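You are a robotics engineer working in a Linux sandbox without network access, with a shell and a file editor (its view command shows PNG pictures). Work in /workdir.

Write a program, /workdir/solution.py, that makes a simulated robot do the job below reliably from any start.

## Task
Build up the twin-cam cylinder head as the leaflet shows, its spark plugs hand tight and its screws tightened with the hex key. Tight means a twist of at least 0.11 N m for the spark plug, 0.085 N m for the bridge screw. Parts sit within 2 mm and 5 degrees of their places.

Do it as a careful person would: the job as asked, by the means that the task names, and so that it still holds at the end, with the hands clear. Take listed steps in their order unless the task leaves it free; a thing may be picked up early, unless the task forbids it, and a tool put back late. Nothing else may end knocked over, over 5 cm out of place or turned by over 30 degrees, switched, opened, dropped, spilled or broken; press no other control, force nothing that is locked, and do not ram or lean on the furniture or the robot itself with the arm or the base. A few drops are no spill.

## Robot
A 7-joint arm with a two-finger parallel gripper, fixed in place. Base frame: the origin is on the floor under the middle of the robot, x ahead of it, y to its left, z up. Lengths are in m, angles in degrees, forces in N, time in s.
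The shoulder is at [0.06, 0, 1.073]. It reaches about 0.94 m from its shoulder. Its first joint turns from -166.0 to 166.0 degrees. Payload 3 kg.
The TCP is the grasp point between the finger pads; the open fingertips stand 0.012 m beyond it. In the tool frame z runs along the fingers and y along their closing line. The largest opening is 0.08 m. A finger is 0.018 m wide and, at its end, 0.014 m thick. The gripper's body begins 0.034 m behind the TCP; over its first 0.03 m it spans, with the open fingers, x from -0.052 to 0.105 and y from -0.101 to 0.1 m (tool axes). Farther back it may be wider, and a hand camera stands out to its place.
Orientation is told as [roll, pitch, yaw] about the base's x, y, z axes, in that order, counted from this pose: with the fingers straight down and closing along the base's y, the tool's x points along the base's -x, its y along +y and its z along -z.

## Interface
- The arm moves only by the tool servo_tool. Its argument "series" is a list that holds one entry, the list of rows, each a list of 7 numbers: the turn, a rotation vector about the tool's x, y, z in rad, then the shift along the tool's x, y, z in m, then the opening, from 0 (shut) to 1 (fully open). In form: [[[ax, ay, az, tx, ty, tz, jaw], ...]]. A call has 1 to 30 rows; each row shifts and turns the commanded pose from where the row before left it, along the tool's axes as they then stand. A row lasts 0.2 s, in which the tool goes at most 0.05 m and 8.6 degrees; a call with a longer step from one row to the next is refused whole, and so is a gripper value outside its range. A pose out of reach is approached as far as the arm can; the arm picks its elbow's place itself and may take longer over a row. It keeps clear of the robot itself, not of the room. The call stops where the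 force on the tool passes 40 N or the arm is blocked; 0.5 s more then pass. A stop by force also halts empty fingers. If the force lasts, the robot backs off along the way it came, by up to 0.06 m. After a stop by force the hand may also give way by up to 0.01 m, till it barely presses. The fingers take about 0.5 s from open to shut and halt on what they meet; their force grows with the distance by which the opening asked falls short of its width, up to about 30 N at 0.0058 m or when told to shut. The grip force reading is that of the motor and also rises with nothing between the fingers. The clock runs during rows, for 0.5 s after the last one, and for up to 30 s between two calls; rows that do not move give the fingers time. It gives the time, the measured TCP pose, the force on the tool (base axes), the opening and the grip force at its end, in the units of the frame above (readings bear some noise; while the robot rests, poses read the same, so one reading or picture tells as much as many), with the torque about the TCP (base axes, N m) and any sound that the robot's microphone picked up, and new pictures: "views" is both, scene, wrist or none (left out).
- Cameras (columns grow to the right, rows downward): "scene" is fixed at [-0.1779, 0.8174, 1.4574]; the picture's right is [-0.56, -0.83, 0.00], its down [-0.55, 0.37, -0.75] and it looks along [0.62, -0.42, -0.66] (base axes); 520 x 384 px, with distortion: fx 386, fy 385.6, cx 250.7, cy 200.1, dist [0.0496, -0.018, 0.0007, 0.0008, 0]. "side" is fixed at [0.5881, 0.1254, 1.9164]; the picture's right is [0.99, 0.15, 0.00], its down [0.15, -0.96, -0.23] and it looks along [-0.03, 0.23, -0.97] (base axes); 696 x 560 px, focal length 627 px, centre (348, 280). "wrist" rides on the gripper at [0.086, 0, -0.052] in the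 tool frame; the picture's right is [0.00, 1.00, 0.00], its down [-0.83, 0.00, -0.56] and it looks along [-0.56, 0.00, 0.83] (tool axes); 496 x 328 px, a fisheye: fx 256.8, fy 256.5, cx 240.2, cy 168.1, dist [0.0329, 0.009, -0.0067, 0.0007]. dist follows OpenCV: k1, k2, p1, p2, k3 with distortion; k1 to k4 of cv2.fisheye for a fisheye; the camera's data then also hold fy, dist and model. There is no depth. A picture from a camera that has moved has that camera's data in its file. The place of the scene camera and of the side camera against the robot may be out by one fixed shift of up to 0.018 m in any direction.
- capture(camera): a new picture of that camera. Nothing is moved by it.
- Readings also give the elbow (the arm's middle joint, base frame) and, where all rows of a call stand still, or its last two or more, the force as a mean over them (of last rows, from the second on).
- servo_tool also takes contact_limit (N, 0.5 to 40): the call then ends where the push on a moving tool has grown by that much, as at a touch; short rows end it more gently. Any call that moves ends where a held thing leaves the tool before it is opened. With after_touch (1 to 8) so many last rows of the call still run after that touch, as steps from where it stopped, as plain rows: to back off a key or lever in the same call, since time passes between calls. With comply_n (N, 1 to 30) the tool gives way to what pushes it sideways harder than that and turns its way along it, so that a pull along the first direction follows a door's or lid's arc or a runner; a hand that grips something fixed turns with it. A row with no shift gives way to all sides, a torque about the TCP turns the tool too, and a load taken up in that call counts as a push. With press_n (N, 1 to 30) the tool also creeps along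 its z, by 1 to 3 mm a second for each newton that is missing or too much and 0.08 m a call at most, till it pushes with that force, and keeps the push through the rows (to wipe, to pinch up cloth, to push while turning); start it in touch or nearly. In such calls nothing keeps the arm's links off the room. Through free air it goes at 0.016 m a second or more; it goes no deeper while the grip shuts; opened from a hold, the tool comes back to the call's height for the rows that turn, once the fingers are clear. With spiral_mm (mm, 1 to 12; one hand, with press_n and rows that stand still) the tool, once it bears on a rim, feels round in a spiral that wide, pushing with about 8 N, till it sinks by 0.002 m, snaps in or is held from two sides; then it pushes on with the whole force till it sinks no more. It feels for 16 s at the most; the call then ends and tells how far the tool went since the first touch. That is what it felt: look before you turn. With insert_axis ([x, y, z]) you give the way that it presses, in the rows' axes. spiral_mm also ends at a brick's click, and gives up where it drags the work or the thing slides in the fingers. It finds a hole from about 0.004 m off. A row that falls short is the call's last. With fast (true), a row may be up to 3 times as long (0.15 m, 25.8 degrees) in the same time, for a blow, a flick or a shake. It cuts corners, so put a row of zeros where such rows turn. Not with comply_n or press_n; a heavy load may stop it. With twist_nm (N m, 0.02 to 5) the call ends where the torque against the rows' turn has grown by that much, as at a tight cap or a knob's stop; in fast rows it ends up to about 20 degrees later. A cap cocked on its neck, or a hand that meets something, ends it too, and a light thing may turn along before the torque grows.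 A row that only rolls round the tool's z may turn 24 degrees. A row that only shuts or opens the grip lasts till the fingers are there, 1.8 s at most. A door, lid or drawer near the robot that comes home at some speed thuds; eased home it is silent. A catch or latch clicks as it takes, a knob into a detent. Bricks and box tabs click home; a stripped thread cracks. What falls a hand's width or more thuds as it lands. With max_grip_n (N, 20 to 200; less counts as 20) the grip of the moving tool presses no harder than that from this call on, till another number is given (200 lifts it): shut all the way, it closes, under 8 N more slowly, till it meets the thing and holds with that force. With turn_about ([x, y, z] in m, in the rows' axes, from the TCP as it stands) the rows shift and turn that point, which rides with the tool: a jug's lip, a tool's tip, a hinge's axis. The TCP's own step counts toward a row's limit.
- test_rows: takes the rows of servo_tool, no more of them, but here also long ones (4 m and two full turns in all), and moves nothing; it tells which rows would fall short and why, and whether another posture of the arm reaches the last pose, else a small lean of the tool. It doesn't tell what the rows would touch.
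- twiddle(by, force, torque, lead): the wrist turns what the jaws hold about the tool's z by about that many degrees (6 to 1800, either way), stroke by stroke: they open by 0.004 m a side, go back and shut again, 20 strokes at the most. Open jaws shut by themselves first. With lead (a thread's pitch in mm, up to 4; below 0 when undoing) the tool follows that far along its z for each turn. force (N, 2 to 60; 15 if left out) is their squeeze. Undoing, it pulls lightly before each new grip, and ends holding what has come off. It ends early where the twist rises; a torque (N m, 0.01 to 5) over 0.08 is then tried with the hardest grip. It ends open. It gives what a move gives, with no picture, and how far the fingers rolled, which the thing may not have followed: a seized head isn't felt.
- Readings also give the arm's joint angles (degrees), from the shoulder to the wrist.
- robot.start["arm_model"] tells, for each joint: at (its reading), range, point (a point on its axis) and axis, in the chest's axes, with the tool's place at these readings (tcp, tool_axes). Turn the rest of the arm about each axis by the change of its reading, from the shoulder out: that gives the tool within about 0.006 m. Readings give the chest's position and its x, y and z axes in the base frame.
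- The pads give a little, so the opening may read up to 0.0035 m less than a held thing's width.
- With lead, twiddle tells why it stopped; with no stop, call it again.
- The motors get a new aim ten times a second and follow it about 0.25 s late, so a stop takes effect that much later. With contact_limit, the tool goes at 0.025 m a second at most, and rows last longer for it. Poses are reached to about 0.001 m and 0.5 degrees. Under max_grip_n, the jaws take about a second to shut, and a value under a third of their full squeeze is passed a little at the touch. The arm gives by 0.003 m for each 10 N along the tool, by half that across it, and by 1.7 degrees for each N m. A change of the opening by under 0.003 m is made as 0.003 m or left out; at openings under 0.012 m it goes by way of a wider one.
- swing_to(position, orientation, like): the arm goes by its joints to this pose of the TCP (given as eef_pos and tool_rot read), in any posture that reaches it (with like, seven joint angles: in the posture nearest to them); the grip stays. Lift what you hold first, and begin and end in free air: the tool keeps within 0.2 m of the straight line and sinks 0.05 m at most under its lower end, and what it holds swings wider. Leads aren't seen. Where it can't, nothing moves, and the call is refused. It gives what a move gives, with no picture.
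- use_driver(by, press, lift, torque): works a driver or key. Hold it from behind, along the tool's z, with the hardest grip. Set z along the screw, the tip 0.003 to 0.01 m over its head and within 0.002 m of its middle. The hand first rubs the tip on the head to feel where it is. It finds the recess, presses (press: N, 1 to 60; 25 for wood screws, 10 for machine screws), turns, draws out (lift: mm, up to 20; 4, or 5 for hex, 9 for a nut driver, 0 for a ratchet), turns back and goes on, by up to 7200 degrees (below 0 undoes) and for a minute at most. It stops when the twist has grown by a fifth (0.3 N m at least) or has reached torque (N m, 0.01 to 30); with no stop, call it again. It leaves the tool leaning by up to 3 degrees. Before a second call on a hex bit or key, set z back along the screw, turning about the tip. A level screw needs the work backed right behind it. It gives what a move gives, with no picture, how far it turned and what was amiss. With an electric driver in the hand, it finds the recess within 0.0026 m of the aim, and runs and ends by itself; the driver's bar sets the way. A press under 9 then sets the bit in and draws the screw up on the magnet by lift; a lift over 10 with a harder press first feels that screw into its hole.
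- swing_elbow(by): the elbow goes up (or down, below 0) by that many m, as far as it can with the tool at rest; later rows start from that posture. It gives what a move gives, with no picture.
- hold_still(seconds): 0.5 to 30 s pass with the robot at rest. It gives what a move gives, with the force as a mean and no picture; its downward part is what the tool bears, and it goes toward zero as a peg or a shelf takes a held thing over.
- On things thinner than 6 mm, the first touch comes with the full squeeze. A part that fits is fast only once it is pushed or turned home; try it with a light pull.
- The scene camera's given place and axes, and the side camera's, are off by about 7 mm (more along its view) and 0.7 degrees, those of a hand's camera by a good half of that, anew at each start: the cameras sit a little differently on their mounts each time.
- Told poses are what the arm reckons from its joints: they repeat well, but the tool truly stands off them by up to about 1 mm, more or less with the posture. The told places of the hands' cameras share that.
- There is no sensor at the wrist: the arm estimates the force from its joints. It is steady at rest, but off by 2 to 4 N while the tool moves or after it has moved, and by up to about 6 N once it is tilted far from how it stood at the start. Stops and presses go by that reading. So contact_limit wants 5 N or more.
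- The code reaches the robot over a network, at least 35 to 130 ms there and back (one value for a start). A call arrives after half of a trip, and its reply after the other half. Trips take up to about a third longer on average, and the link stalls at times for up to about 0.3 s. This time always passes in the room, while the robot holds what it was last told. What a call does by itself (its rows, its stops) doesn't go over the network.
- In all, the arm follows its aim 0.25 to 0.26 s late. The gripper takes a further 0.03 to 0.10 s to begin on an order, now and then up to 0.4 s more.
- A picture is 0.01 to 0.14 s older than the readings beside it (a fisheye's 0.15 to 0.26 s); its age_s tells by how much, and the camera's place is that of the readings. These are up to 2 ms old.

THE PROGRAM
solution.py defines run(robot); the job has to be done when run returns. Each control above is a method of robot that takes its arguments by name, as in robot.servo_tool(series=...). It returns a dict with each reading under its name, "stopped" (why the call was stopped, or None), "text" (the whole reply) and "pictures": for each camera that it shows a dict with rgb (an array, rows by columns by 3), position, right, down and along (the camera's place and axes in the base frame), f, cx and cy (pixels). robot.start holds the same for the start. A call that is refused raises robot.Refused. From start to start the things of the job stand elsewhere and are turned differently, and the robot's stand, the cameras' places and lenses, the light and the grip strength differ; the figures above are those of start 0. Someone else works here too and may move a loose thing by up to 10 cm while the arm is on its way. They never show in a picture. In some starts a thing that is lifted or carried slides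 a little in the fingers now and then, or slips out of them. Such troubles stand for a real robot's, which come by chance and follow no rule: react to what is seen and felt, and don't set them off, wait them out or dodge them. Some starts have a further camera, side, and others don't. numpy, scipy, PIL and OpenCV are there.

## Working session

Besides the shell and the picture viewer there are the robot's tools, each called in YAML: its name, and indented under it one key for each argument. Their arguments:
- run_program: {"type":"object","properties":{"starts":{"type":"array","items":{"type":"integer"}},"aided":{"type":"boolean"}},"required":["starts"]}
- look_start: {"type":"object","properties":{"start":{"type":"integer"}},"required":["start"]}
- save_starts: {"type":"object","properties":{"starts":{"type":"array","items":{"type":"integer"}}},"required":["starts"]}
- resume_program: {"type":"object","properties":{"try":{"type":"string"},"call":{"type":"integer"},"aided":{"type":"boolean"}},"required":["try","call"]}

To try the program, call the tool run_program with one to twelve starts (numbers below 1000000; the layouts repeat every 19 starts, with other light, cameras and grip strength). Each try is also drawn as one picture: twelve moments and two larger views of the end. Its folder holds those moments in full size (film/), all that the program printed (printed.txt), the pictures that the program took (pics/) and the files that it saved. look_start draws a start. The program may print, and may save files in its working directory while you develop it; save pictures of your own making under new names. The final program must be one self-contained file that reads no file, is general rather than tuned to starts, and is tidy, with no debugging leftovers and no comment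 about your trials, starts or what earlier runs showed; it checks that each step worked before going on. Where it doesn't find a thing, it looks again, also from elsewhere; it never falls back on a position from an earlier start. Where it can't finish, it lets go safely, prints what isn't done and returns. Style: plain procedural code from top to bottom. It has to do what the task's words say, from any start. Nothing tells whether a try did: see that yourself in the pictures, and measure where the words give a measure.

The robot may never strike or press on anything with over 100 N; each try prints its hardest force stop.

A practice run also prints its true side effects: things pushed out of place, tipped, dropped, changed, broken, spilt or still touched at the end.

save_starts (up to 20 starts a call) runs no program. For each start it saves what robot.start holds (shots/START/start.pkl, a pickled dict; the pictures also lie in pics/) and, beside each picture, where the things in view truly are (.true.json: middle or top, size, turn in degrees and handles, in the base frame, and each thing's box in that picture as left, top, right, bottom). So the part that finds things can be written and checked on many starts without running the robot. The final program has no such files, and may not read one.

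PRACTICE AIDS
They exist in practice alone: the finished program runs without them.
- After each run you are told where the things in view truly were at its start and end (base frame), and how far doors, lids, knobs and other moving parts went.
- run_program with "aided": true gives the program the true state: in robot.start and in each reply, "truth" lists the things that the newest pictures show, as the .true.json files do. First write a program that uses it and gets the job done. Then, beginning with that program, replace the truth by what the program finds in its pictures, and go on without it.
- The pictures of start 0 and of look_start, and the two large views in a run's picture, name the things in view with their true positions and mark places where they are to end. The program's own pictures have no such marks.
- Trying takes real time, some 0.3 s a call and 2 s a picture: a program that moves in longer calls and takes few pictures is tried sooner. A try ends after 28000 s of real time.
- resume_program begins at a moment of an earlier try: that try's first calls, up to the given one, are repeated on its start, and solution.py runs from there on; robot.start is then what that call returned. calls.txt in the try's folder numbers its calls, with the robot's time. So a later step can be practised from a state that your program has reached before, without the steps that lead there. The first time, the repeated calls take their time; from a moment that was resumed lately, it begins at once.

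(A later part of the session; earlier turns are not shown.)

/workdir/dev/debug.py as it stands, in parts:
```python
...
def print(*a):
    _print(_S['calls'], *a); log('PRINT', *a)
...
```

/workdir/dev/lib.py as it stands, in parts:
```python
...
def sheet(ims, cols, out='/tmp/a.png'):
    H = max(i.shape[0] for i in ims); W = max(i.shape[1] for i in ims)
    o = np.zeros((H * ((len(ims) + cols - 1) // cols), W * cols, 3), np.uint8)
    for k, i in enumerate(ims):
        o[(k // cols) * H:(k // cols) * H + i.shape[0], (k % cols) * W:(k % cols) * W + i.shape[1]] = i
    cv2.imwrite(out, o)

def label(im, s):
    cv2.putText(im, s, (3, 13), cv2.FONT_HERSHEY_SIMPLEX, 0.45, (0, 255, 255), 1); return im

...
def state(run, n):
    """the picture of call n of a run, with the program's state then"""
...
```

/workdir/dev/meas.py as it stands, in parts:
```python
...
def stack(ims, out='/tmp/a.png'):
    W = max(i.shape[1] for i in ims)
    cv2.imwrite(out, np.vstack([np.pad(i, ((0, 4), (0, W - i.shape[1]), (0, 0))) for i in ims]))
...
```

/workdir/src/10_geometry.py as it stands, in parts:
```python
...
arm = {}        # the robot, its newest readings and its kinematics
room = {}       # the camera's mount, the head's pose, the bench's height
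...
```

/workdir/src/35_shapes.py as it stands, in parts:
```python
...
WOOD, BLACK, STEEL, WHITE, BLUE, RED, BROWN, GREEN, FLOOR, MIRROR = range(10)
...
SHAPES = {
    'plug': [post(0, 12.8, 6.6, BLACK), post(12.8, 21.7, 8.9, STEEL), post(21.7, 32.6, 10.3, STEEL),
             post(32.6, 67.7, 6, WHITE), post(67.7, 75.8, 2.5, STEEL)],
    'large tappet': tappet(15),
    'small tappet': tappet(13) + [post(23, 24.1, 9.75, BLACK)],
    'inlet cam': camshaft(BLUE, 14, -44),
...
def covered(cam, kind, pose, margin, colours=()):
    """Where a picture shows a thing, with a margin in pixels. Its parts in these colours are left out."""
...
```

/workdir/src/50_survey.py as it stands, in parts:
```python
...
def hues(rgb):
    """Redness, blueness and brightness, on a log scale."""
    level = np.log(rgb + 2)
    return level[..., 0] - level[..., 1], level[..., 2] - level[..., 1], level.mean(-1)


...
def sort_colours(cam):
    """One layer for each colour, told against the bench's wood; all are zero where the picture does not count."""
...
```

```bash
cd /workdir; cat src/30_edges* src/40_head* src/45_find_head*; cat dev/debug.py dev/lib.py
```

```text
# ---------------------------------------------------------------- fitting outlines to pictures
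# A mark is a row of nine numbers: a point of an outline, the outline's direction there, and the
# change of colour that is to be expected from its left side to its right side.

LIGHTER = np.full(3, 3 ** -0.5)
WARMER = unit([1, 0.2, -1.2])


def line_marks(a, b, change, n):
    a, b = np.array(a, float), np.array(b, float)
    points = a + ((np.arange(n) + 0.5) / n)[:, None] * (b - a)
    return np.hstack([points, np.tile(unit(b - a), (n, 1)), np.tile(change, (n, 1))])


def ring_marks(centre, r, change, n):
    """Marks round a level circle; the change is from inside to outside."""
    a = np.linspace(0, 2 * np.pi, n, endpoint=False)
    out = np.stack([np.cos(a), np.sin(a), 0 * a], 1)
    return np.hstack([centre + r * out, np.cross(Z, out), np.tile(change, (n, 1))])


def rectangle_marks(centre, half_x, half_y, change, step):
    """Marks round a level rectangle; the change is from inside to outside."""
    corners = centre + np.array([[-1, -1, 0], [1, -1, 0], [1, 1, 0], [-1, 1, 0]]) * [half_x, half_y, 0]
    return np.vstack([line_marks(a, b, change, max(3, int(np.linalg.norm(b - a) / step)))
                      for a, b in zip(corners, np.roll(corners, -1, 0))])


def find_edges(cam, marks, pose, reach):
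    """Look across each mark for its edge. Gives the pixels found, their normals, which marks show, and which were found."""
    at = project(cam, apply(pose, marks[:, :3]))
    along = unit(project(cam, apply(pose, marks[:, :3] + 1e-4 * marks[:, 3:6])) - at)
    across = np.stack([-along[:, 1], along[:, 0]], 1)
    steps = np.arange(-reach - 2, reach + 2.01, 0.25)
    profile = sample(cam['rgb'], at[:, None] + steps[None, :, None] * across[:, None])
    slope = 4 * gaussian_filter1d((profile * marks[:, None, 6:]).sum(2), 2.5, axis=1, order=1)[:, 7:-7]
    steps, every = steps[7:-7], np.arange(len(at))
    peaks = (slope[:, 1:-1] >= slope[:, :-2]) & (slope[:, 1:-1] >= slope[:, 2:])
    best = (slope[:, 1:-1] * peaks * np.exp(-0.5 * (steps[1:-1] / reach) ** 2)).argmax(1) + 1
    before, top, after = slope[every, best - 1], slope[every, best], slope[every, best + 1]
    offset = steps[best] + 0.125 * np.clip((before - after) / np.minimum(before - 2 * top + after, -1e-6), -2, 2)
    shows = sample(cam['clear'], at[None])[0] > 0.99
    return at + offset[:, None] * across, across, shows, shows & peaks[every, best - 1] & (top > 4)


def fit_pose(cams, outline, pose, slack, reaches=(6, 4, 2.5, 2), axes=None):
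    """Move a pose so that the outline lies on edges in the pictures.

    outline(eye) gives the marks as seen from a point in the thing's own frame. slack tells how far the
    pose may be out: three shifts (m) and three turns (degrees) along the axes, about their origin.
    Gives the pose, and the share of the marks in view that lie on an edge.
    """
    axes = shift(pose[:3, 3]) if axes is None else axes
    scale = np.concatenate([slack[:3], np.radians(slack[3:])])
    local, x, share = inverse(axes) @ pose, np.zeros(6), 0.0
    for reach in reaches:
        seen, shown = [], 0
        for cam in cams:
            marks = outline(apply(inverse(pose), cam['pose'][:3, 3]))
            pixels, across, shows, found = find_edges(cam, marks, pose, reach)
            seen.append((cam, marks[found, :3], pixels[found], across[found]))
            shown += shows.sum()

        def misses(x):
            moved = axes @ nudge(x * scale) @ local
            return np.concatenate([((project(c, apply(moved, p)) - q) * n).sum(1) for c, p, q, n in seen])

        if len(misses(x)) < 8:
            return pose, 0.0
        for _ in range(5):
            miss = misses(x)
            slope = np.stack([(misses(x + 1e-3 * e) - miss) / 1e-3 for e in np.eye(6)], 1)
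            weighted = slope.T / (1 + (miss / (0.25 * reach)) ** 2)
            x = x - np.linalg.solve(weighted @ slope + np.eye(6), weighted @ miss + x)
        pose = axes @ nudge(x * scale) @ local
        share = (np.abs(misses(x)) < 0.9).sum() / max(shown, 1)
    return pose, share


def edge_strength(cam, marks, poses):
    """For each pose and mark, how plainly the picture shows that edge there, from 0 to 1."""
    at, ahead = (project(cam, points @ poses[:, :3, :3].transpose(0, 2, 1) + poses[:, None, :3, 3])
                 for points in (marks[:, :3], marks[:, :3] + 1e-4 * marks[:, 3:6]))
    across = 1.5 * unit(ahead - at)[..., ::-1] * [-1, 1]
    soft = cv2.GaussianBlur(cam['rgb'], (0, 0), 1)
    change = ((sample(soft, at + across) - sample(soft, at - across)) * marks[:, 6:]).sum(2)
    return np.clip(change / 35, 0, 1) * sample(cam['clear'], at)


def best_shift(cam, marks, pose, reach):
    """The shift in pixels that brings the marks onto the strongest edges."""
    at = project(cam, apply(pose, marks[:, :3]))
    along = unit(project(cam, apply(pose, marks[:, :3] + 1e-4 * marks[:, 3:6])) - at)
    across = 2 * np.stack([-along[:, 1], along[:, 0]], 1)
    soft = cv2.GaussianBlur(cam['rgb'], (0, 0), 1.2)
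    shifts = grid(reach, reach, 1)[..., :2].reshape(-1, 1, 2)
    change = ((sample(soft, at + across + shifts) - sample(soft, at - across + shifts)) * marks[:, 6:]).sum(2)
    return shifts[(np.clip(change, -50, 50) * sample(cam['clear'], at + shifts)).sum(1).argmax(), 0]


# ---------------------------------------------------------------- the head and the hand's camera
# The head's frame: the origin is in the middle of its deck, x runs along the camshafts, away from
# their gears, and y toward the inlet side.

DECK = 0.082            # the deck's height over the bench
WALL = 0.0225           # the height of the bearing walls, and of the camshafts' axes, over the deck
WALL_X, CAM_Y, SCREW_Y, DOWEL_Y, PLUG_X = 0.088, 0.043, 0.064, 0.019, 0.042
BORE_X = (-0.0595, -0.0245, 0.0245, 0.0595)


def head_marks():
    marks = [ring_marks(np.array([x, side * CAM_Y, -0.0007]), r, LIGHTER, 24)
             for x in BORE_X for side, r in ((1, 0.0154), (-1, 0.0134))]
    for side in (-1, 1):
        marks.append(ring_marks(np.array([side * PLUG_X, 0, -0.0007]), 0.0072, LIGHTER, 24))
        marks.append(rectangle_marks(np.array([0, side * 0.0625, 0]), 0.0065, 0.0052,
                                     unit([1, 0.4, 0] if side > 0 else [0, 0.7, 0.7]), 0.002))
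        marks += [ring_marks(np.array([side * WALL_X, y, WALL - 0.0003]), 0.003, LIGHTER, 12) for y in (-SCREW_Y, SCREW_Y)]
    return np.vstack(marks)


def pad_marks(opening):
    """Where the dark pads meet the white fingers, in the tool's frame."""
    marks = []
    for side in (-1, 1):
        y = side * (opening / 2 + PAD[0])
        marks.append(line_marks((0.009, y, -0.004), (0.009, y, 0.007), side * LIGHTER, 10))
        y = side * (opening / 2 + PAD[1])
        marks.append(line_marks((-0.007, y, PAD[2]), (0.008, y, PAD[2]), side * LIGHTER, 10))
        y = side * opening / 2
        marks.append(line_marks((0.009, y + side * 0.001, PAD[3]), (0.009, y + side * 0.008, PAD[3]), -side * LIGHTER, 6))
    return np.vstack(marks)


PAD = [0.0092, 0.0085, -0.0058, 0.0091]


def mount_camera(cam):
    """Put a picture of the hand's camera in its true place, and mask out the hand."""
    cam['tool'] = cam['told'] @ inverse(room['told mount'])
    cam['pose'] = cam['tool'] @ room['mount']
    clear = np.zeros(cam['rgb'].shape[:2], np.uint8)
    clear[4:-4, 4:-4] = 1
    half = cam['opening'] / 2
    for side in (-1, 1):
        for lump in ([(-0.0005, -0.006), (-0.0005, 0.012), (0.015, 0.012), (0.016, -0.006)],
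                     [(0.008, -0.006), (0.016, -0.006), (0.028, -0.022), (0.028, -0.04), (0, -0.04), (0.008, -0.02)]):
            points = [(x, side * (half + y), z) for y, z in lump for x in (-0.0095, 0.0095)]
            cv2.fillConvexPoly(clear, cv2.convexHull(project(cam, apply(cam['tool'], points)).astype(np.int32)), 0)
    rim = [(-0.02, y, -0.033) for y in np.linspace(-0.11, 0.11, 23)] + [(0.03, y, -0.033) for y in (0.11, 0, -0.11)]
    cv2.fillPoly(clear, [project(cam, apply(cam['tool'], rim)).astype(np.int32)], 0)
    cam['clear'] = cv2.erode(clear, np.ones((3, 3), np.uint8)).astype(np.float32)
    return cam


def look():
    """A picture from the hand's camera, with the arm at rest. Empty fingers are opened, and a load is masked out."""
    rows = 2
    if not arm['load'] and arm['jaw'] < 1 and headroom(relief(0.004), arm['pose'][None], fingers(0.08))[0] > 0.002:
        arm['jaw'], rows = 1.0, 4
    cam = camera(send(still(rows), views='wrist')['pictures']['wrist'])
    cam.update(told=cam['pose'], opening=arm['opening'], reading=arm['pose'])
    mount_camera(cam)
    if arm['load']:
        cam['clear'][covered(cam, arm['load']['kind'], cam['tool'] @ arm['held'], 4)] = 0
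    return cam


def spot_green_plate(cam):
    """Where a picture shows the head's green base plate, or None."""
    r, g, b = cv2.GaussianBlur(cam['rgb'], (0, 0), 0.8).transpose(2, 0, 1)
    pixels = np.argwhere((g > 1.25 * r) & (g > 1.1 * b) & (g > 20))[:, ::-1]
    points = on_level(cam, pixels, room['bench'] + 0.005)
    points = points[(radius(points) < 1.0) & (radius(points) > 0.25), :2]
    if len(points) < 60:
        return None
    points = points[np.linalg.norm(points - np.median(points, 0), axis=1) < 0.25]
    return np.array([*cv2.minEnclosingCircle(points.astype(np.float32))[0], room['bench'] + DECK]) if len(points) > 50 else None


def match_deck(cam, guess):
    """The head's rough pose from the pattern of its bores, and how well that pattern matches."""
    patch = grid(0.074, 0.07, 0.002)
    pattern = np.ones(patch.shape[:2], np.float32)
    for x, y, r, shade in ([(x, CAM_Y, 0.0155, 0.5) for x in BORE_X] + [(x, -CAM_Y, 0.0135, 0.5) for x in BORE_X]
                           + [(x, 0, 0.007, 0.1) for x in (-PLUG_X, PLUG_X)]):
        pattern[np.linalg.norm(patch - [x, y, 0], axis=2) < r] = shade
    pattern, grey, best = cv2.GaussianBlur(pattern, (0, 0), 1), cam['rgb'].min(2), (0, None)
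    for yaw in range(0, 180, 2):
        area = apply(shift(guess) @ turn(Z, yaw), grid(0.2, 0.2, 0.002))
        match = cv2.matchTemplate(sample(grey, project(cam, area)), pattern, cv2.TM_CCOEFF_NORMED)
        row, column = np.unravel_index(match.argmax(), match.shape)
        if match[row, column] > best[0]:
            best = match[row, column], shift(area[row + len(patch) // 2, column + len(patch[0]) // 2]) @ turn(Z, yaw)
    if best[1] is None:
        return best
    label = grid(0.006, 0.006, 0.002)
    inlet, exhaust = (sample(cam['rgb'], project(cam, apply(best[1], label + [0, y, 0]))).mean((0, 1)) for y in (0.0625, -0.0625))
    return best[0], best[1] @ turn(Z, 0 if (exhaust - inlet) @ WARMER > 0 else 180)


def calibrate(cams):
    """Find the camera's true mount and the head's pose together, from the bores and the finger pads in all pictures."""
    marks = head_marks()
    mounts = np.array([inverse(cam['reading']) @ cam['told'] for cam in cams])
    room['told mount'] = frame(Rotation.from_matrix(mounts[:, :3, :3]).mean().as_matrix(), mounts[:, :3, 3].mean(0))
    for first in (True, False, False):
        seen, shares = [], []
        for cam in map(mount_camera, cams):
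            pads, whole = pad_marks(cam['opening']), dict(cam, clear=np.ones_like(cam['clear']))
            for view, outline, pose, slack in ((cam, marks, room['head'], (0.01, 0.01, 0.01, 1, 1, 2)),
                                               (whole, pads, cam['tool'], (0.008, 0.008, 0.008, 0.1, 0.1, 0.5))):
                if first:
                    middle = apply(pose, outline[:, :3].mean(0))
                    way = rays(view, project(view, middle) + best_shift(view, outline, pose, 32))
                    eye = cam['pose'][:3, 3]
                    pose = shift(eye + way * np.linalg.norm(middle - eye) - middle) @ pose
                pose, share = fit_pose([view], lambda eye: outline, pose, slack, (9, 6, 4, 2.5, 2) if first else (3, 2))
                pixels, across, _, found = find_edges(view, outline, pose, 2)
                if share > 0.4:
                    seen.append((cam, outline is pads, outline[found, :3], pixels[found], across[found]))
                shares.append(share)

        def misses(x):
            mount, head = room['mount'] @ nudge(x), room['head'] @ nudge([*x[6:9], 0, 0, x[9]])
            parts = [((project(dict(cam, pose=cam['tool'] @ mount), apply(cam['tool'] if on_hand else head, points)) - pixels)
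                      * across).sum(1) * (1.5 if on_hand else 1) for cam, on_hand, points, pixels, across in seen]
            return np.concatenate(parts + [x * 50])

        x = least_squares(misses, np.zeros(10), loss='soft_l1', f_scale=0.7, x_scale=0.001).x
        room['mount'], room['head'] = room['mount'] @ nudge(x), room['head'] @ nudge([*x[6:9], 0, 0, x[9]])
    room['bench'] = room['head'][2, 3] - DECK
    return np.median(shares) > 0.5 and np.median(np.abs(misses(np.zeros(10)))) < 0.8



def viewpoint(target, distance, spin=0.0, lean=0.0):
    """The tool pose at which the hand's camera looks at a point from this distance."""
    pose = posture(target, spin, lean)
    return shift(-pose[:3, :3] @ apply(room['mount'], distance * Z)) @ pose


def start_up(robot):
    start = robot.start
    arm.update(robot=robot, model=start['arm_model'], chest=np.array(start['chest position']),
               jaw=1.0, load=None, failed=[], aim=np.eye(4))
    take_readings(start)
    room.clear()
    things.clear()
    room['bench'] = 0.74
    room['told mount'] = room['mount'] = inverse(arm['pose']) @ camera(start['pictures']['wrist'])['pose']


def glances():
    """Pictures that may show the head: first those of the fixed cameras, then the hand's from all round the robot."""
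    for name in ('scene', 'side'):
        if name in arm['robot'].start['pictures']:
            yield camera(arm['robot'].start['pictures'][name])
    for yaw in (0, 45, 90, 135, -45, -90, -135):
        travel(viewpoint(apply(turn(Z, yaw), (0.65, 0, room['bench'])), 0.45, 0, -10), 0.3)
        yield look()


def measure_head(cam):
    """Take pictures from all round the head, and fix its pose and the camera's mount by them."""
    cams, middle = [cam], room['head'][:3, 3]
    for spin in (-100, -30, 45, 120, 195):
        travel(posture(middle + 0.1 * Z, spin), DECK + 0.1)
        cams.append(look())
    for leans in ((25, 15), (-25, -15, -5)):
        views = [viewpoint(middle, 0.2, 0, lean) for lean in leans]
        travel(views[solve_joints(views)[1].argmax()], DECK + 0.1)
        cams.append(look())
    learn_wood(cams)
    return calibrate(cams)


def find_head():
    bench, mount = room['bench'], room['mount']
    for guess in map(spot_green_plate, glances()):
        if guess is not None:
            travel(viewpoint(guess, 0.32, 0, -10), 0.21)
            cam = look()
            score, room['head'] = match_deck(cam, guess)
            if score > 0.4 and measure_head(cam):
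                things.append(dict(kind='head', pose=room['head'], fitted=True))
                return
            room.update(bench=bench, mount=mount)
            del room['head']
    raise Lost('the cylinder head is not to be found')
# ---- dev only
import pickle, base64, zlib, time, traceback
np.set_printoptions(suppress=True, linewidth=200)
_S = dict(calls=0, t=0, depth=0, truth=[], cp=0)
_log = open('log.txt', 'a')
_all = open('all.txt', 'a')
_print = print
def log(*a):
    _print('%4d %5.0f' % (_S['calls'], _S['t']), '  ' * _S['depth'], *a, file=_log, flush=True)
def print(*a):
    _print(_S['calls'], *a); log('PRINT', *a)
def save(name, obj):
    pickle.dump(obj, open(name + '.pkl', 'wb'))
def mm(v):
    return np.round(np.array(v) * 1000, 1)
def unpack(s):
    return pickle.loads(zlib.decompress(base64.b64decode(s)))
def bare():
    memo = {id(t): {k: v for k, v in t.items() if k != 'mapped'} for t in things}
    a = {k: v for k, v in arm.items() if k != 'robot'}
    if a.get('load'): a['load'] = memo.get(id(a['load']))
    return a, dict(room), list(memo.values())
def checkpoint():
    save('cp_%d' % _S['calls'], bare() + (_S['calls'],)); log('CHECKPOINT')
def restore(robot, cp):
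    arm.update(cp[0], robot=robot); room.update(cp[1]); things[:] = cp[2]; _S['calls'] = cp[3]
    take_readings(robot.start)
def tail(r):
    return ' | '.join(l for l in r['text'].split('\n') if not l.startswith(('chest', 'elbow', 'joint angles', 'tool_rot', 'eef', 'wrist_f', 't:', 'truth', 'torque', 'mean force', 'gripper', 'joints allow', 'opening', 'hardest press', 'stops so far'))).replace('the force on the tool', 'force')[:200]
_call = call
def call(name, **k):
    _S['calls'] += 1
    try: r = _call(name, **k)
    except Trouble as e:
        log('REFUSED', name, e); raise
    _S['t'] = r.get('t', _S['t'])
    if 'truth' in r and r.get('pictures'): _S['truth'] = r['truth']
    _print(_S['calls'], name, '%.1f' % _S['t'], show(arm['pose']), 'rot', np.round(r.get('tool_rot', 0), 1), 'F', arm['force'], 'T', r.get('torque'), 'open %.1f' % (arm['opening'] * 1000), 'g', r.get('gripper_force'), 'J', arm['joints'].round().astype(int), {a: b for a, b in k.items() if a != 'series'}, len(k['series'][0]) if 'series' in k else '', tail(r), file=_all, flush=True)
    if r.get('stopped') or name != 'servo_tool' or 'press_n' in k: log('*', name, show(arm['pose']), 'F', arm['force'], tail(r))
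    return r
def show(v):
    if isinstance(v, np.ndarray) and v.shape == (4, 4) and 'head' in room:
        h = inverse(room['head']) @ v
        return '<%.1f %.1f %.1f|%.2f %.2f %.2f>' % (*(h[:3, 3] * 1000), *h[:3, 2])
    if isinstance(v, dict) and 'kind' in v: return v['kind'] + show(v['pose'])
    if isinstance(v, dict) and 'use' in v: return 'grip(use %d w %.0f)' % (v['use'], v['width'] * 1000)
    if isinstance(v, dict) and 'rgb' in v: return 'cam%s' % v.get('n')
    if isinstance(v, dict): return '{' + ' '.join('%s=%s' % (k, show(x)) for k, x in v.items()) + '}'
    if isinstance(v, (list, tuple)): return '[' + ' '.join(show(x) for x in v[:4]) + ']'
    if isinstance(v, (float, np.floating)): return '%.4g' % v
    if isinstance(v, np.ndarray): return str(v.round(3)) if v.size < 4 else '..'
    return str(v)
_look = look
def look(*a):
    cam = _look(*a); cam['n'] = _S['calls']
    save('c%04d' % _S['calls'], (dict(cam, rgb=None, clear=None), bare(), _S['truth']))
    return cam
_NAME = {'plug': 'spark plug', 'inlet cam': 'inlet camshaft', 'exhaust cam': 'exhaust camshaft', 'bridge': 'bearing bridge', 'screw': 'bridge screw'}
def versus(kind, pose):
    c = [t for t in _S['truth'] if t['name'] == _NAME.get(kind, kind) or kind == 'key' == t['name'][-3:]]
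    if not c: return ''
    m = middle_of(kind, pose); t = min(c, key=lambda t: np.linalg.norm(m - t['centre']))
    return 'TRUE-me %s tilt %s me %.1f' % (mm(room['head'][:3, :3].T @ (t['centre'] - m)), t.get('tilt'), angle(pose[:3, 2], Z))
def traced(name, after=None):
    f = globals()[name]
    def g(*a, **k):
        if not after: log(name, *map(show, a))
        _S['depth'] += 1
        try: r = f(*a, **k)
        finally: _S['depth'] -= 1
        if after or r is not None: log(name, '->', show(r), after(*a) if after else '')
        return r
    globals()[name] = g
for _n in ('install fetch approach insert set_down stow put_aside find_again look_round take_stock drag rake press_home tighten_plug tighten_screw hold_key return_key recover wind_up').split():
    traced(_n)
traced('refit', lambda v, t, *a: show(t) + ' ' + show(v) + ' ' + versus(t['kind'], t['pose']))
traced('gauge', lambda c: show(c) + ' ' + versus(arm['load']['kind'], arm['pose'] @ arm['held']) + ' held-nominal ' + str(mm((arm['held'] - inverse(arm['grip']['pose']))[:3, 3])))
traced('lower', lambda g, *a: show(arm['pose']) + ' off ' + str(mm((arm['pose'] - g)[:3, 3])) + ' F ' + str(arm['force']))
traced('grasp', lambda t, n: show(arm['grip']) + ' n%d open %.1f' % (n, arm['opening'] * 1000))
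for _n in ('best_pick', 'plan_drag', 'plan_stroke', 'sits', 'second_look', 'find_head', 'measure_head', 'match_deck'): traced(_n, lambda *a: '')
traced('search', lambda *a: 'missing ' + str(missing()))
_forget = forget
def forget(t):
    log('forget', show(t)); _forget(t)
_add_thing = add_thing
def add_thing(cams, t):
    log('FOUND', show(t), versus(t['kind'], t['pose'])); _add_thing(cams, t)
_persist = persist
def persist(*a):
    if not arm['load'] or a[0].__name__ == 'g': checkpoint()
    return _persist(*a)
_run = run
CP = None
def run(robot):
    global start_up, prepare
    try:
        if CP:
            start_up = lambda robot: restore(robot, CP)
            if 'spread' in CP[1]: prepare = lambda: None
        _run(robot)
    except Exception:
        log(traceback.format_exc()); print(traceback.format_exc()[-400:])
    print('end t=%.0f cpu=%.0f' % (_S['t'], time.process_time()))
import glob, pickle, sys
import numpy as np
np.set_printoptions(suppress=True, linewidth=170)
for _f in sorted(glob.glob('/workdir/src/[0-9]*.py')):
    exec(compile(open(_f).read(), _f, 'exec'))

def load_old(f):
    c = pickle.load(open(f, 'rb')); cam = camera(c)
    cam.update(told=cam['pose'], opening=0.08, reading=frame(c['R'], c['tcp']))
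    return cam

def draw(cam, items, scale=3, crop=None):
    im = cv2.resize(np.clip(cam['rgb'], 0, 255).astype(np.uint8)[:, :, ::-1], None, fx=scale, fy=scale, interpolation=cv2.INTER_CUBIC)
    allp = []
    for pts, col in items:
        px = project(cam, pts); allp.append(px)
        for p in px:
            cv2.circle(im, tuple(np.round((p + 0.5) * scale - 0.5).astype(int)), 0 if scale < 3 else 1, col, -1)
    if crop:
        m = np.vstack(allp); c = ((m.min(0) + m.max(0)) / 2 * scale).astype(int)
        im = np.pad(im, ((crop[1], crop[1]), (crop[0], crop[0]), (0, 0)))
        c = np.clip(c, 0, [496 * scale, 328 * scale]).astype(int)
        im = im[c[1] + crop[1] // 2:c[1] + crop[1] // 2 + crop[1], c[0] + crop[0] // 2:c[0] + crop[0] // 2 + crop[0]]
    return np.ascontiguousarray(im[::-1, ::-1])

def sheet(ims, cols, out='/tmp/a.png'):
    H = max(i.shape[0] for i in ims); W = max(i.shape[1] for i in ims)
    o = np.zeros((H * ((len(ims) + cols - 1) // cols), W * cols, 3), np.uint8)
    for k, i in enumerate(ims):
        o[(k // cols) * H:(k // cols) * H + i.shape[0], (k % cols) * W:(k % cols) * W + i.shape[1]] = i
    cv2.imwrite(out, o)

def label(im, s):
    cv2.putText(im, s, (3, 13), cv2.FONT_HERSHEY_SIMPLEX, 0.45, (0, 255, 255), 1); return im

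def load(f):
    c = pickle.load(open(f, 'rb')); c['rgb'] = c['rgb'].astype(np.float32)
    return mount_camera(c)

def overlay(cam, shape, pose, scale=3, crop=None, col=(0, 255, 0)):
    m = outline_of(shape, apply(inverse(pose), cam['pose'][:3, 3]))
    return draw(cam, [(apply(pose, m[:, :3]), col)], scale, crop)

def fit_dims(cams, build, dims, pose, axes_free=(1,1,1,1,1,1), n=4, reach=(4,3,2,2)):
    """optimise pose + dims; build(dims)->shape"""
    dims = np.array(dims, float)
    for rc in reach:
        shape = build(dims); seen = []
        for cam in cams:
            eye = apply(inverse(pose), cam['pose'][:3, 3])
            m = outline_of(shape, eye)
            px, ac, _, f = find_edges(cam, m, pose, rc)
            E = np.vstack([p['edges'] for p in shape])
            # derivative of mark position wrt dims through nearest point on the perturbed outline
            D = []
            for k in range(len(dims)):
                d2 = dims.copy(); d2[k] += 0.3
                m2 = outline_of(build(d2), eye)
                dist = np.linalg.norm(m[:, None, :3] - m2[None, :, :3], axis=2) + 0.01 * (1 - np.abs(m[:, 3:6] @ m2[:, 3:6].T))
                j = dist.argmin(1); v = m2[j, :3] - m[:, :3]; v -= m[:, 3:6] * (v * m[:, 3:6]).sum(1, keepdims=True)
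                v[np.linalg.norm(v, axis=1) > 0.0007] = 0
                D.append(v / 0.3)
            seen.append((cam, m[f, :3], px[f], ac[f], np.array(D)[:, f] if len(dims) else np.zeros((0, f.sum(), 3))))
        fr = np.array(axes_free, float)
        def res(x):
            P = pose @ nudge(x[:6] * fr)
            return np.concatenate([((project(c, apply(P, p + np.einsum('k,kni->ni', x[6:] * 1000, D))) - q) * a).sum(1) for c, p, q, a, D in seen] + [x * 30])
        r = least_squares(res, np.zeros(6 + len(dims)), loss='soft_l1', f_scale=0.5, x_scale=0.001)
        pose = pose @ nudge(r.x[:6] * fr); dims += r.x[6:] * 1000
    return pose, dims, np.median(np.abs(r.fun))

def state(run, n):
    """the picture of call n of a run, with the program's state then"""
    d = glob.glob('/workdir/runs/%s*' % run)[0] if run[-1] != '/' else '/workdir/runs/' + run[:-1]
    cam, (a, r, t), truth = pickle.load(open(d + '/c%04d.pkl' % n, 'rb'))
    arm.update(a); room.clear(); room.update(r); things[:] = t
    f = sorted(glob.glob(d + '/pics/*_wrist.png'), key=lambda s: int(s.split('/')[-1].split('_')[0]))
    cs = sorted(glob.glob(d + '/c[0-9]*.pkl')); f = [f[cs.index(d + '/c%04d.pkl' % n) - len(cs)]]
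    cam['rgb'] = cv2.imread(f[0])[:, :, ::-1].astype(np.float32); cam['truth'] = truth
    return mount_camera(cam)
```

```bash
cd /workdir; cat dev/t63.py dev/ed.py dev/lg dev/v2.py; cat dev/fake.py; ls runs | tail -40; ls shots | head -30
```

```text
from lib import *
cases=[('028_start27/',(657,659,661),(309.3,55.8,-78.8),(-.11,.99,.06)),('028_start27/',(587,589,591),(-188.6,34.8,-69.4),(.03,-1,0)),('028_start27/',(587,589,591),(-270,-175,-79),(1,0,.1)),
('028_start19/',(656,658,660),(271.3,-173.8,-79),(1,.07,.07)),('028_start19/',(614,616,618),(214,80,-51),(0,0,-1))]
ims=[]
for run,ns,p,d in cases:
    for n in ns:
        try: cam=state(run,n)
        except Exception as e: print(run,n,e); continue
        P=room['head']@shift(np.array(p)/1000)@swing(Z,np.array(d))
        px=project(cam,apply(P,(0,0,.015))); x,y=px.astype(int)
        im=np.pad(cam['rgb'],((60,60),(60,60),(0,0)))[np.clip(y,0,328)+20:np.clip(y,0,328)+100,np.clip(x,0,496)+20:np.clip(x,0,496)+100]
        ims.append(label(np.ascontiguousarray(cv2.resize(im.astype(np.uint8)[:,:,::-1],None,fx=2.5,fy=2.5,interpolation=cv2.INTER_CUBIC)),'%s %d'%(run[-3:],n)))
sheet(ims,6)
def sub(f,a,b,n=1):
    import glob
    f=glob.glob('/workdir/src/'+f+'*')[0]
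    s=open(f).read(); assert s.count(a)>=1,(f,a)
    assert n==0 or s.count(a)==1,('many',f,a)
    open(f,'w').write(s.replace(a,b))
def cut(f,a,b,new=''):
    """replace from a up to (not including) b; b None = end"""
    import glob
    f=glob.glob('/workdir/src/'+f+'*')[0]
    s=open(f).read(); i=s.index(a); j=len(s) if b is None else s.index(b,i+1)
    open(f,'w').write(s[:i]+new+s[j:])
#!/bin/bash
# lg run from to [grep -v pattern]
awk -v a=$2 -v b=$3 '$1>=a && $1<=b' /workdir/runs/$1*/log.txt | grep -v "CHECKP\|fetch\|approach -> True\|search -> None missing \[\]\|set_down\|\* servo_tool.*stopped in row [0-9]*: \(the \)\?force${4:+\\|$4}" | sed 's/joints allow[^|]*| //; s/  */ /g; s/-\?0\.00\([ >]\)/0\1/g; s/1\.00\([ >]\)/1\1/g; s/\[0\. 0\. 1\.\]//; s/ F \[[^]]*\]//' | cut -c1-${W:-170}
# v2.py RUN n n n : pictures with overlays of known things and the load
from lib import *
import os
ims=[]
S=float(os.environ.get('S',1.5)); C=os.environ.get('C')
for n in map(int,sys.argv[2:]):
    cam=state(sys.argv[1],n); items=[]
    for t in things:
        held = arm['load'] is not None and t is arm['load']
        P=cam['tool']@arm['held'] if held else t['pose']
        if t['kind']=='head' or os.environ.get('RAW'): continue
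        if angle(P[:3,3]-cam['pose'][:3,3],cam['pose'][:3,2])<60:
            m=outline_of(SHAPES[t['kind']],apply(inverse(P),cam['pose'][:3,3]))[::2]
            if len(m): items.append((apply(P,m[:,:3]),(255,0,255) if held else (0,255,0)))
    im=draw(cam,items,S)
    if C:
        x0,y0,x1,y1=[int(int(v)*S) for v in C.split(',')]; im=im[y0:y1,x0:x1].copy()
    ims.append(label(im,str(n)))
sheet(ims,int(os.environ.get('N',2)))
# offline dry run of the job's logic with perfect perception
from t50 import *
import t50, lib, os, traceback
G=lib.__dict__
def hs(p):
    h=inverse(room['head'])@p; return '(%d,%d,%d|%.1f %.1f %.1f)'%(*(h[:3,3]*1000),*h[:3,2])
OUT=[]
def say(*a): OUT.append(' '.join(map(str,a)))
def fsend(rows,**o):
    P=arm['pose']; tr=[]
    for r in rows:
        P=P@frame(place=r[3:6])@nudge([0,0,0,*r[:3]]); tr.append(P)
    j,ok=solve_joints([P],[arm['joints']])
    if not ok[0]:
        j,ok=solve_joints([P])
        if not ok[0]:
            miss=np.linalg.norm(chain(j)[0][0,:3,3]-P[:3,3])
            if miss>0.006: say('UNREACH%.0f'%(miss*1000),hs(P),[f.name for f in traceback.extract_stack()[-5:-1]])
    arm.update(pose=P,joints=j[0],opening=max(arm['jaw']*0.08,arm['width'] if arm['load'] else 0))
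    return dict(stopped=None)
def fcall(name,**k):
    if name in('twiddle','use_driver'):
        if name=='use_driver': arm['pose']=shift(0,0,-0.0117)@arm['pose']
        return dict(stopped='twist')
    if name=='swing_elbow': arm['joints']=solve_joints([arm['pose']])[0][0]
    say(name); return dict(stopped=None)
def fgrasp(thing,n):
    g=GRIPS[thing['kind']][n]; arm.update(load=thing,grip=g,number=n,held=inverse(g['pose']),width=g['width'],opening=g['width'],jaw=0)
    say(thing['kind'][:3]+('' if g['use']==FIT else '~'))
def flower(goal,limit=6):
    fsend(rows_along([goal])); return 0.003-0.003*(limit==6)+arm['pose'][2,3]-goal[2,3] if limit!=6 else 0.0
def ffind(thing):
    k=thing['kind']
    if k in TAPPETS+RODS+('bridge',):
        m=middle_of(k,thing['pose']); a=thing['pose'][:3,2]
        if k in TAPPETS: thing['pose']=shift(*m[:2],room['bench'])@frame(room['head'][:3,:3])
        if k in RODS and m[2]<room['bench']+0.014 and lies_flat(thing): thing['pose']=shift(*m[:2],room['bench'])@turn(Z,heading(a))@STOCK[k][1][0]
def wrapf(name,f):
    o=G[name]
    def g(*a):
        f(*a); return o(*a)
    G[name]=g
G.update(send=fsend,call=fcall,look=lambda *a:None,refit=lambda *a,**k:1.0,gauge=lambda c:0.0,grasp=fgrasp,lower=flower,find_again=ffind,locate=lambda *a:1.0,
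         sits=lambda t,s:True,fit_roll=lambda *a:0,is_seated=lambda *a:True,print=lambda *a:say('PRINT',*a))
wrapf('drag',lambda p:say('DRAG%d'%p['grip']['use'],p['thing']['kind'],hf(middle_of(p['thing']['kind'],p['thing']['pose']))[:2],(room['head'][:3,:3].T@p['step'][:3,3]*1000).round()[:2],round(p['cost'])))
wrapf('rake',lambda k,_:say('RAKE',k,[hf(middle_of(k,t['pose']))[:2] for t in loose(k)]))
wrapf('stow',lambda t:say('stow'))
wrapf('set_down',lambda t:say('down',hf(t[:3,3])[:2]))
wrapf('pick_up',lambda p:say('ASLANT') if abs(p['way'][:2]).max()>0.1 else 0)
_bs=G['best_stroke']
def bs(k,g,h):
    p=_bs(k,g,h)
    if arm['load'] and arm['load']['kind']=='key': say('s%.2f'%p['gain'])
    return p
G['best_stroke']=bs
_pd=G['plan_drag']
def pd(*a):
    t0=time.time(); p=_pd(*a); say('(%.0fs)'%(time.time()-t0)); return p
G['plan_drag']=pd
SRC={0:'027_start0',1:'026_start20',2:'027_start2',3:'027_start22',4:'027_start23',5:'027_start24',6:'027_start25',7:'027_start26',8:'027_start27',9:'027_start28',10:'026_start29',11:'027_start30',12:'027_start31',14:'027_start14'}
def first_cp(run): return min(n for n in (int(x.split('_')[-1][:-4]) for x in glob.glob('/workdir/runs/'+run+'/cp_*.pkl')) if n>30)
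for d in sorted(glob.glob('/workdir/runs/0[23]*')):
    if int(d.split('/')[-1][:3])>=28 and len(glob.glob(d+'/cp_*.pkl'))>5 and os.path.exists(d+'/cp_0.pkl'): SRC[int(d.split('start')[-1])%19]=d.split('/')[-1]
if __name__=='__main__':
  for l in sys.argv[1:]:
    run=l if '_' in l else SRC.get(int(l))
    if run: cp(run,first_cp(run))
    else:
        cp(SRC[0],first_cp(SRC[0])); m=room['mount']; r,t=pickle.load(open(f'/workdir/dev/det/{l}.pkl','rb')); room.update(r); things[:]=t
        for x in things: x.pop('mapped',None)
        if not of_kind('key'): print(l,'no key'); continue
        room['key yaw']=heading(of_kind('key')[0]['pose'][:3,0]); room['spread']=apply(inverse(room['head']),[middle_of(x['kind'],x['pose']) for x in things])[:,:2]
        arm['pose']=posture(room['head'][:3,3]+0.2*Z,0)
    if run=='027_start25': t=near('screw',(72,-85)); t['pose']=shift(room['head'][:3,:3]@[0.001,-0.001,0.0038])@t['pose']
    t0=time.time(); OUT.clear(); arm['width']=0
    try: G['build'](); G['wind_up']()
    except (Lost,Trouble) as e: say('LOST',e)
    except Exception: say(traceback.format_exc())
    print(l,round(time.time()-t0),'s:',' '.join(OUT),flush=True)
021_start2
021_start33
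021_start43
022_start0
023_start0
024_start0
025_start14
026_start14
026_start20
026_start29
027_start0
027_start14
027_start2
027_start22
027_start23
027_start24
027_start25
027_start26
027_start27
027_start28
027_start30
027_start31
028_start19
028_start2
028_start23
028_start25
028_start26
028_start27
028_start28
028_start32
028_start34
028_start35
028_start36
028_start37
029_start22
029_start24
029_start26
029_start34
029_start36
029_start37
0
1
10
11
12
13
14
15
16
17
18
2
3
4
5
6
7
8
9
```

```bash
cd /workdir/dev; export OMP_NUM_THREADS=1 OPENBLAS_NUM_THREADS=1; cat > t64.py <<'E'
from lib import *
PAL=np.array([[190,150,90],[0,0,0],[160,160,160],[255,255,255],[0,0,255],[255,0,0],[130,80,40],[0,160,0],[255,0,255],[100,100,0],[0,200,200]])
def lab(cam):
    sort_colours(cam); c=cam['colours']; im=(c@PAL[:c.shape[2]]).astype(np.uint8); im[c.sum(2)==0]=(40,40,90); return im
if __name__=='__main__':
  ims=[]
  for run,n in (('028_start27/',657),('028_start27/',587),('028_start19/',656),('028_start19/',616)):
    cam=state(run,n)
    ims+= [label(np.ascontiguousarray(cam['rgb'].astype(np.uint8)[::-1,::-1,::-1]),run+str(n)),np.ascontiguousarray(lab(cam)[::-1,::-1,::-1])]
  sheet(ims,2)
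E
python3 t64.py
```

```text
(no output)
```

View /tmp/a.png

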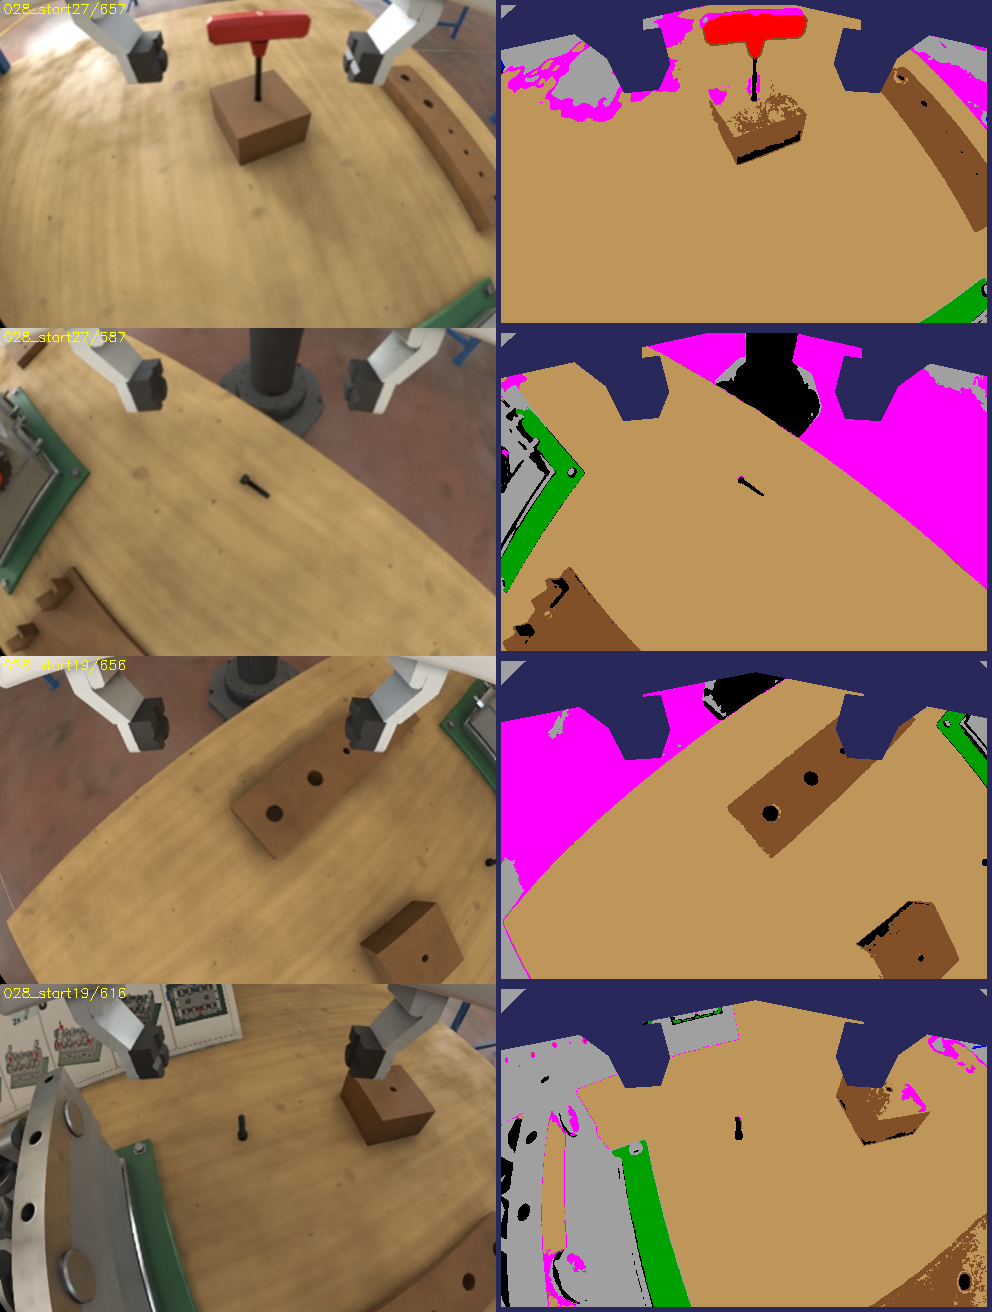

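```bash
cd /workdir/dev; export OMP_NUM_THREADS=1 OPENBLAS_NUM_THREADS=1; cat > t65.py <<'E'
from lib import *
import os
for d in sorted(glob.glob('/workdir/runs/02[78]*')):
    run=d.split('/')[-1]+'/'
    ns=sorted(int(f[-8:-4]) for f in glob.glob(d+'/c0*.pkl'))
    acc={k:[] for k in ('screw','stand','block','rack','key','head')}
    for n in ns[27:200:3]:
        try: cam=state(run,n)
        except Exception as e: continue
        if 'spread' not in room: continue
        sort_colours(cam); blk=cam['colours'][...,BLACK]>0
        red,blue,light=hues(cv2.GaussianBlur(cam['rgb'],(0,0),0.6)); red=red-room['wood'][0]; blue=blue-room['wood'][1]
        covs={k:np.zeros(blk.shape,bool) for k in SHAPES}
        for t in things:
            if t is arm['load']: continue
            if t['kind']=='head': covs['head']|=covered(cam,'head',t['pose'],0,(STEEL,))&~covered(cam,'head',t['pose'],3,(GREEN,))
            else: covs[t['kind']]|=covered(cam,t['kind'],t['pose'],0 if t['kind'] in acc else 4)
        for k in acc:
            m=covs[k]&blk
            if k not in('screw','key'):
                for o in covs:
                    if o not in('stand','block','rack','head'): m&=~covs[o]
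            acc[k].append(np.stack([blue[m]-red[m],red[m]],1))
    s=run[:-1]
    for k in acc:
        a=np.vstack(acc[k]) if acc[k] else np.zeros((0,2))
        if len(a)>10: s+=' | %s %d %s'%(k,len(a),np.percentile(a[:,0],(5,25,75) if k in('screw','key') else (25,75,95)).round(2) if k!='head' else np.percentile(a[:,1],(25,75,95)).round(2))
    print(s)
E
python3 t65.py
```

```text
027_start0 | screw 7938 [-0.06  0.29  0.55] | stand 6220 [-0.4  -0.29 -0.24] | block 11344 [-0.45 -0.24 -0.13] | rack 2233 [-0.41  0.57  0.69] | key 1518 [-0.55 -0.26  0.21] | head 1617 [-0.36 -0.3  -0.26]
027_start14 | screw 6185 [-0.34  0.09  0.56] | stand 1097 [-0.59 -0.44 -0.02] | block 2205 [-0.6  -0.41  0.52] | rack 7327 [-0.47 -0.29 -0.16] | key 233 [-1.16 -0.6   0.04] | head 563 [-0.36 -0.31 -0.25]
027_start2 | screw 3156 [-0.43 -0.    0.57] | stand 2526 [-0.49 -0.35  0.65] | block 4864 [-0.54 -0.25  0.58] | rack 26239 [-0.46 -0.23  0.6 ] | key 1027 [-0.68 -0.28 -0.02] | head 2350 [-0.36 -0.28  0.22]
027_start22 | screw 5532 [-0.16  0.33  0.63] | stand 1444 [-0.54 -0.38 -0.12] | block 687 [-0.64 -0.49 -0.4 ] | rack 17936 [-0.49 -0.32  0.65] | key 180 [-0.7  -0.51 -0.11] | head 2411 [-0.36 -0.28  0.01]
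027_start23 | screw 177 [-0.26  0.07  0.48] | stand 27 [0.57 0.59 0.6 ] | block 12 [0.55 0.57 0.58] | rack 579 [-0.5  -0.39 -0.3 ] | head 56 [-0.36 -0.3  -0.26]
027_start24 | screw 10452 [-0.19  0.07  0.54] | stand 564 [-0.46 -0.24 -0.11] | block 2484 [-0.55 -0.39 -0.25] | rack 10130 [-0.44 -0.26  0.63] | key 320 [-0.7  -0.42 -0.07] | head 1549 [-0.36 -0.31 -0.26]
027_start25 | screw 4998 [-0.34  0.11  0.59] | stand 1185 [-0.48 -0.3  -0.26] | block 4962 [-0.5  -0.14  0.57] | rack 7092 [-0.43  0.61  0.68] | key 323 [-0.79 -0.56 -0.34] | head 3326 [-0.35 -0.26 -0.01]
027_start26 | screw 10971 [-0.18  0.12  0.49] | stand 7343 [-0.39 -0.29 -0.05] | block 3616 [-0.48 -0.26 -0.09] | rack 700 [0.39 0.57 0.61] | key 2719 [-0.5  -0.24  0.05] | head 1505 [-0.36 -0.28 -0.15]
027_start27 | screw 1690 [-0.31 -0.06  0.42] | stand 600 [-0.42 -0.36 -0.32] | block 1646 [-0.39 -0.27 -0.16] | rack 4249 [-0.38 -0.29 -0.2 ] | key 205 [-0.58 -0.37 -0.1 ] | head 1055 [-0.36 -0.31 -0.26]
027_start28 | screw 5224 [-0.5  -0.14  0.39] | stand 467 [-0.43 -0.32 -0.09] | block 2672 [-0.5  -0.27 -0.07] | rack 25895 [-0.49 -0.35 -0.24] | key 815 [-0.59 -0.36 -0.02] | head 1691 [-0.36 -0.3  -0.25]
027_start30 | screw 5396 [-0.01  0.3   0.63] | stand 1458 [-0.36 -0.28 -0.15] | block 1475 [-0.5  -0.27 -0.07] | rack 9671 [-0.37 -0.2   0.63] | key 655 [-0.55 -0.36 -0.09] | head 922 [-0.36 -0.29 -0.24]
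027_start31 | screw 4353 [-0.33 -0.08  0.42] | stand 1258 [-0.47 -0.39  0.58] | block 2992 [-0.55 -0.3   0.57] | rack 4822 [-0.44  0.57  0.63] | key 312 [-0.9  -0.6  -0.22] | head 771 [-0.36 -0.3  -0.24]
028_start19 | screw 5869 [-0.25  0.16  0.57] | stand 5601 [-0.43 -0.33 -0.29] | block 11042 [-0.48 -0.3  -0.13] | rack 7233 [-0.43 -0.25  0.59] | key 2373 [-0.74 -0.45 -0.1 ] | head 2990 [-0.35 -0.28 -0.05]
028_start2 | screw 3358 [-0.28  0.04  0.54] | stand 414 [-0.48 -0.39 -0.19] | block 1983 [-0.56 -0.36 -0.26] | rack 5561 [-0.47 -0.34 -0.19] | key 1184 [-0.48 -0.23  0.34] | head 813 [-0.36 -0.3  -0.19]
028_start23 | screw 10348 [-0.1   0.29  0.59] | stand 1767 [-0.44 -0.18 -0.06] | block 4995 [-0.53 -0.41 -0.34] | rack 7660 [-0.48 -0.38 -0.26] | key 128 [-0.71 -0.42 -0.2 ] | head 1977 [-0.36 -0.28 -0.14]
028_start25 | screw 5576 [-0.08  0.34  0.58] | stand 507 [-0.54 -0.47 -0.4 ] | block 4806 [-0.52 -0.37 -0.3 ] | rack 12011 [-0.34  0.61  0.83] | key 260 [-0.89 -0.56 -0.17] | head 1370 [-0.36 -0.3  -0.25]
028_start26 | screw 6213 [-0.08  0.19  0.57] | stand 934 [-0.49 -0.38 -0.29] | block 2544 [-0.5  -0.37 -0.26] | rack 7240 [-0.46 -0.31  0.58] | key 523 [-0.45 -0.16  0.59] | head 789 [-0.36 -0.3  -0.23]
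028_start27 | screw 5690 [-0.2   0.19  0.58] | stand 2275 [-0.4  -0.32 -0.28] | block 3671 [-0.41 -0.24 -0.02] | rack 22983 [-0.28  0.58  0.87] | key 3363 [-0.44 -0.25  0.04] | head 1329 [-0.36 -0.3  -0.26]
028_start28 | screw 10183 [-0.3   0.07  0.52] | stand 2703 [-0.48 -0.37 -0.3 ] | block 3395 [-0.64 -0.4  -0.14] | rack 21082 [-0.38  0.56  0.64] | key 1395 [-0.64 -0.38 -0.11] | head 1914 [-0.36 -0.27 -0.08]
028_start32 | screw 9076 [-0.09  0.33  0.57] | stand 1509 [-0.41 -0.3  -0.08] | block 1679 [-0.6  -0.3  -0.14] | rack 4560 [-0.44  0.43  0.66] | key 878 [-0.58 -0.29 -0.05] | head 1497 [-0.36 -0.29 -0.1 ]
028_start34 | screw 9368 [-0.21  0.22  0.55] | stand 2144 [-0.45 -0.38 -0.28] | block 5531 [-0.55 -0.33  0.3 ] | rack 4571 [-0.46 -0.22  0.58] | key 427 [-0.85 -0.57 -0.34] | head 1178 [-0.37 -0.31 -0.1 ]
028_start35 | screw 15278 [-0.1   0.32  0.59] | stand 2663 [-0.44 -0.38 -0.21] | block 3284 [-0.46 -0.3   0.06] | rack 13221 [-0.42 -0.13  0.58] | key 936 [-0.6  -0.33 -0.04] | head 2877 [-0.37 -0.3  -0.23]
028_start36 | screw 4062 [-0.17  0.21  0.6 ] | stand 1276 [-0.46 -0.33 -0.21] | block 1723 [-0.58 -0.37 -0.25] | rack 4920 [-0.37  0.64  0.7 ] | key 1059 [-0.62 -0.34  0.05] | head 749 [-0.36 -0.3  -0.26]
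028_start37 | screw 5909 [-0.08  0.24  0.61] | stand 324 [-0.5  -0.3  -0.22] | block 4329 [-0.58 -0.21 -0.09] | rack 6797 [-0.35  0.61  0.76] | key 980 [-0.47 -0.29 -0.08] | head 1869 [-0.35 -0.25 -0.04]
```

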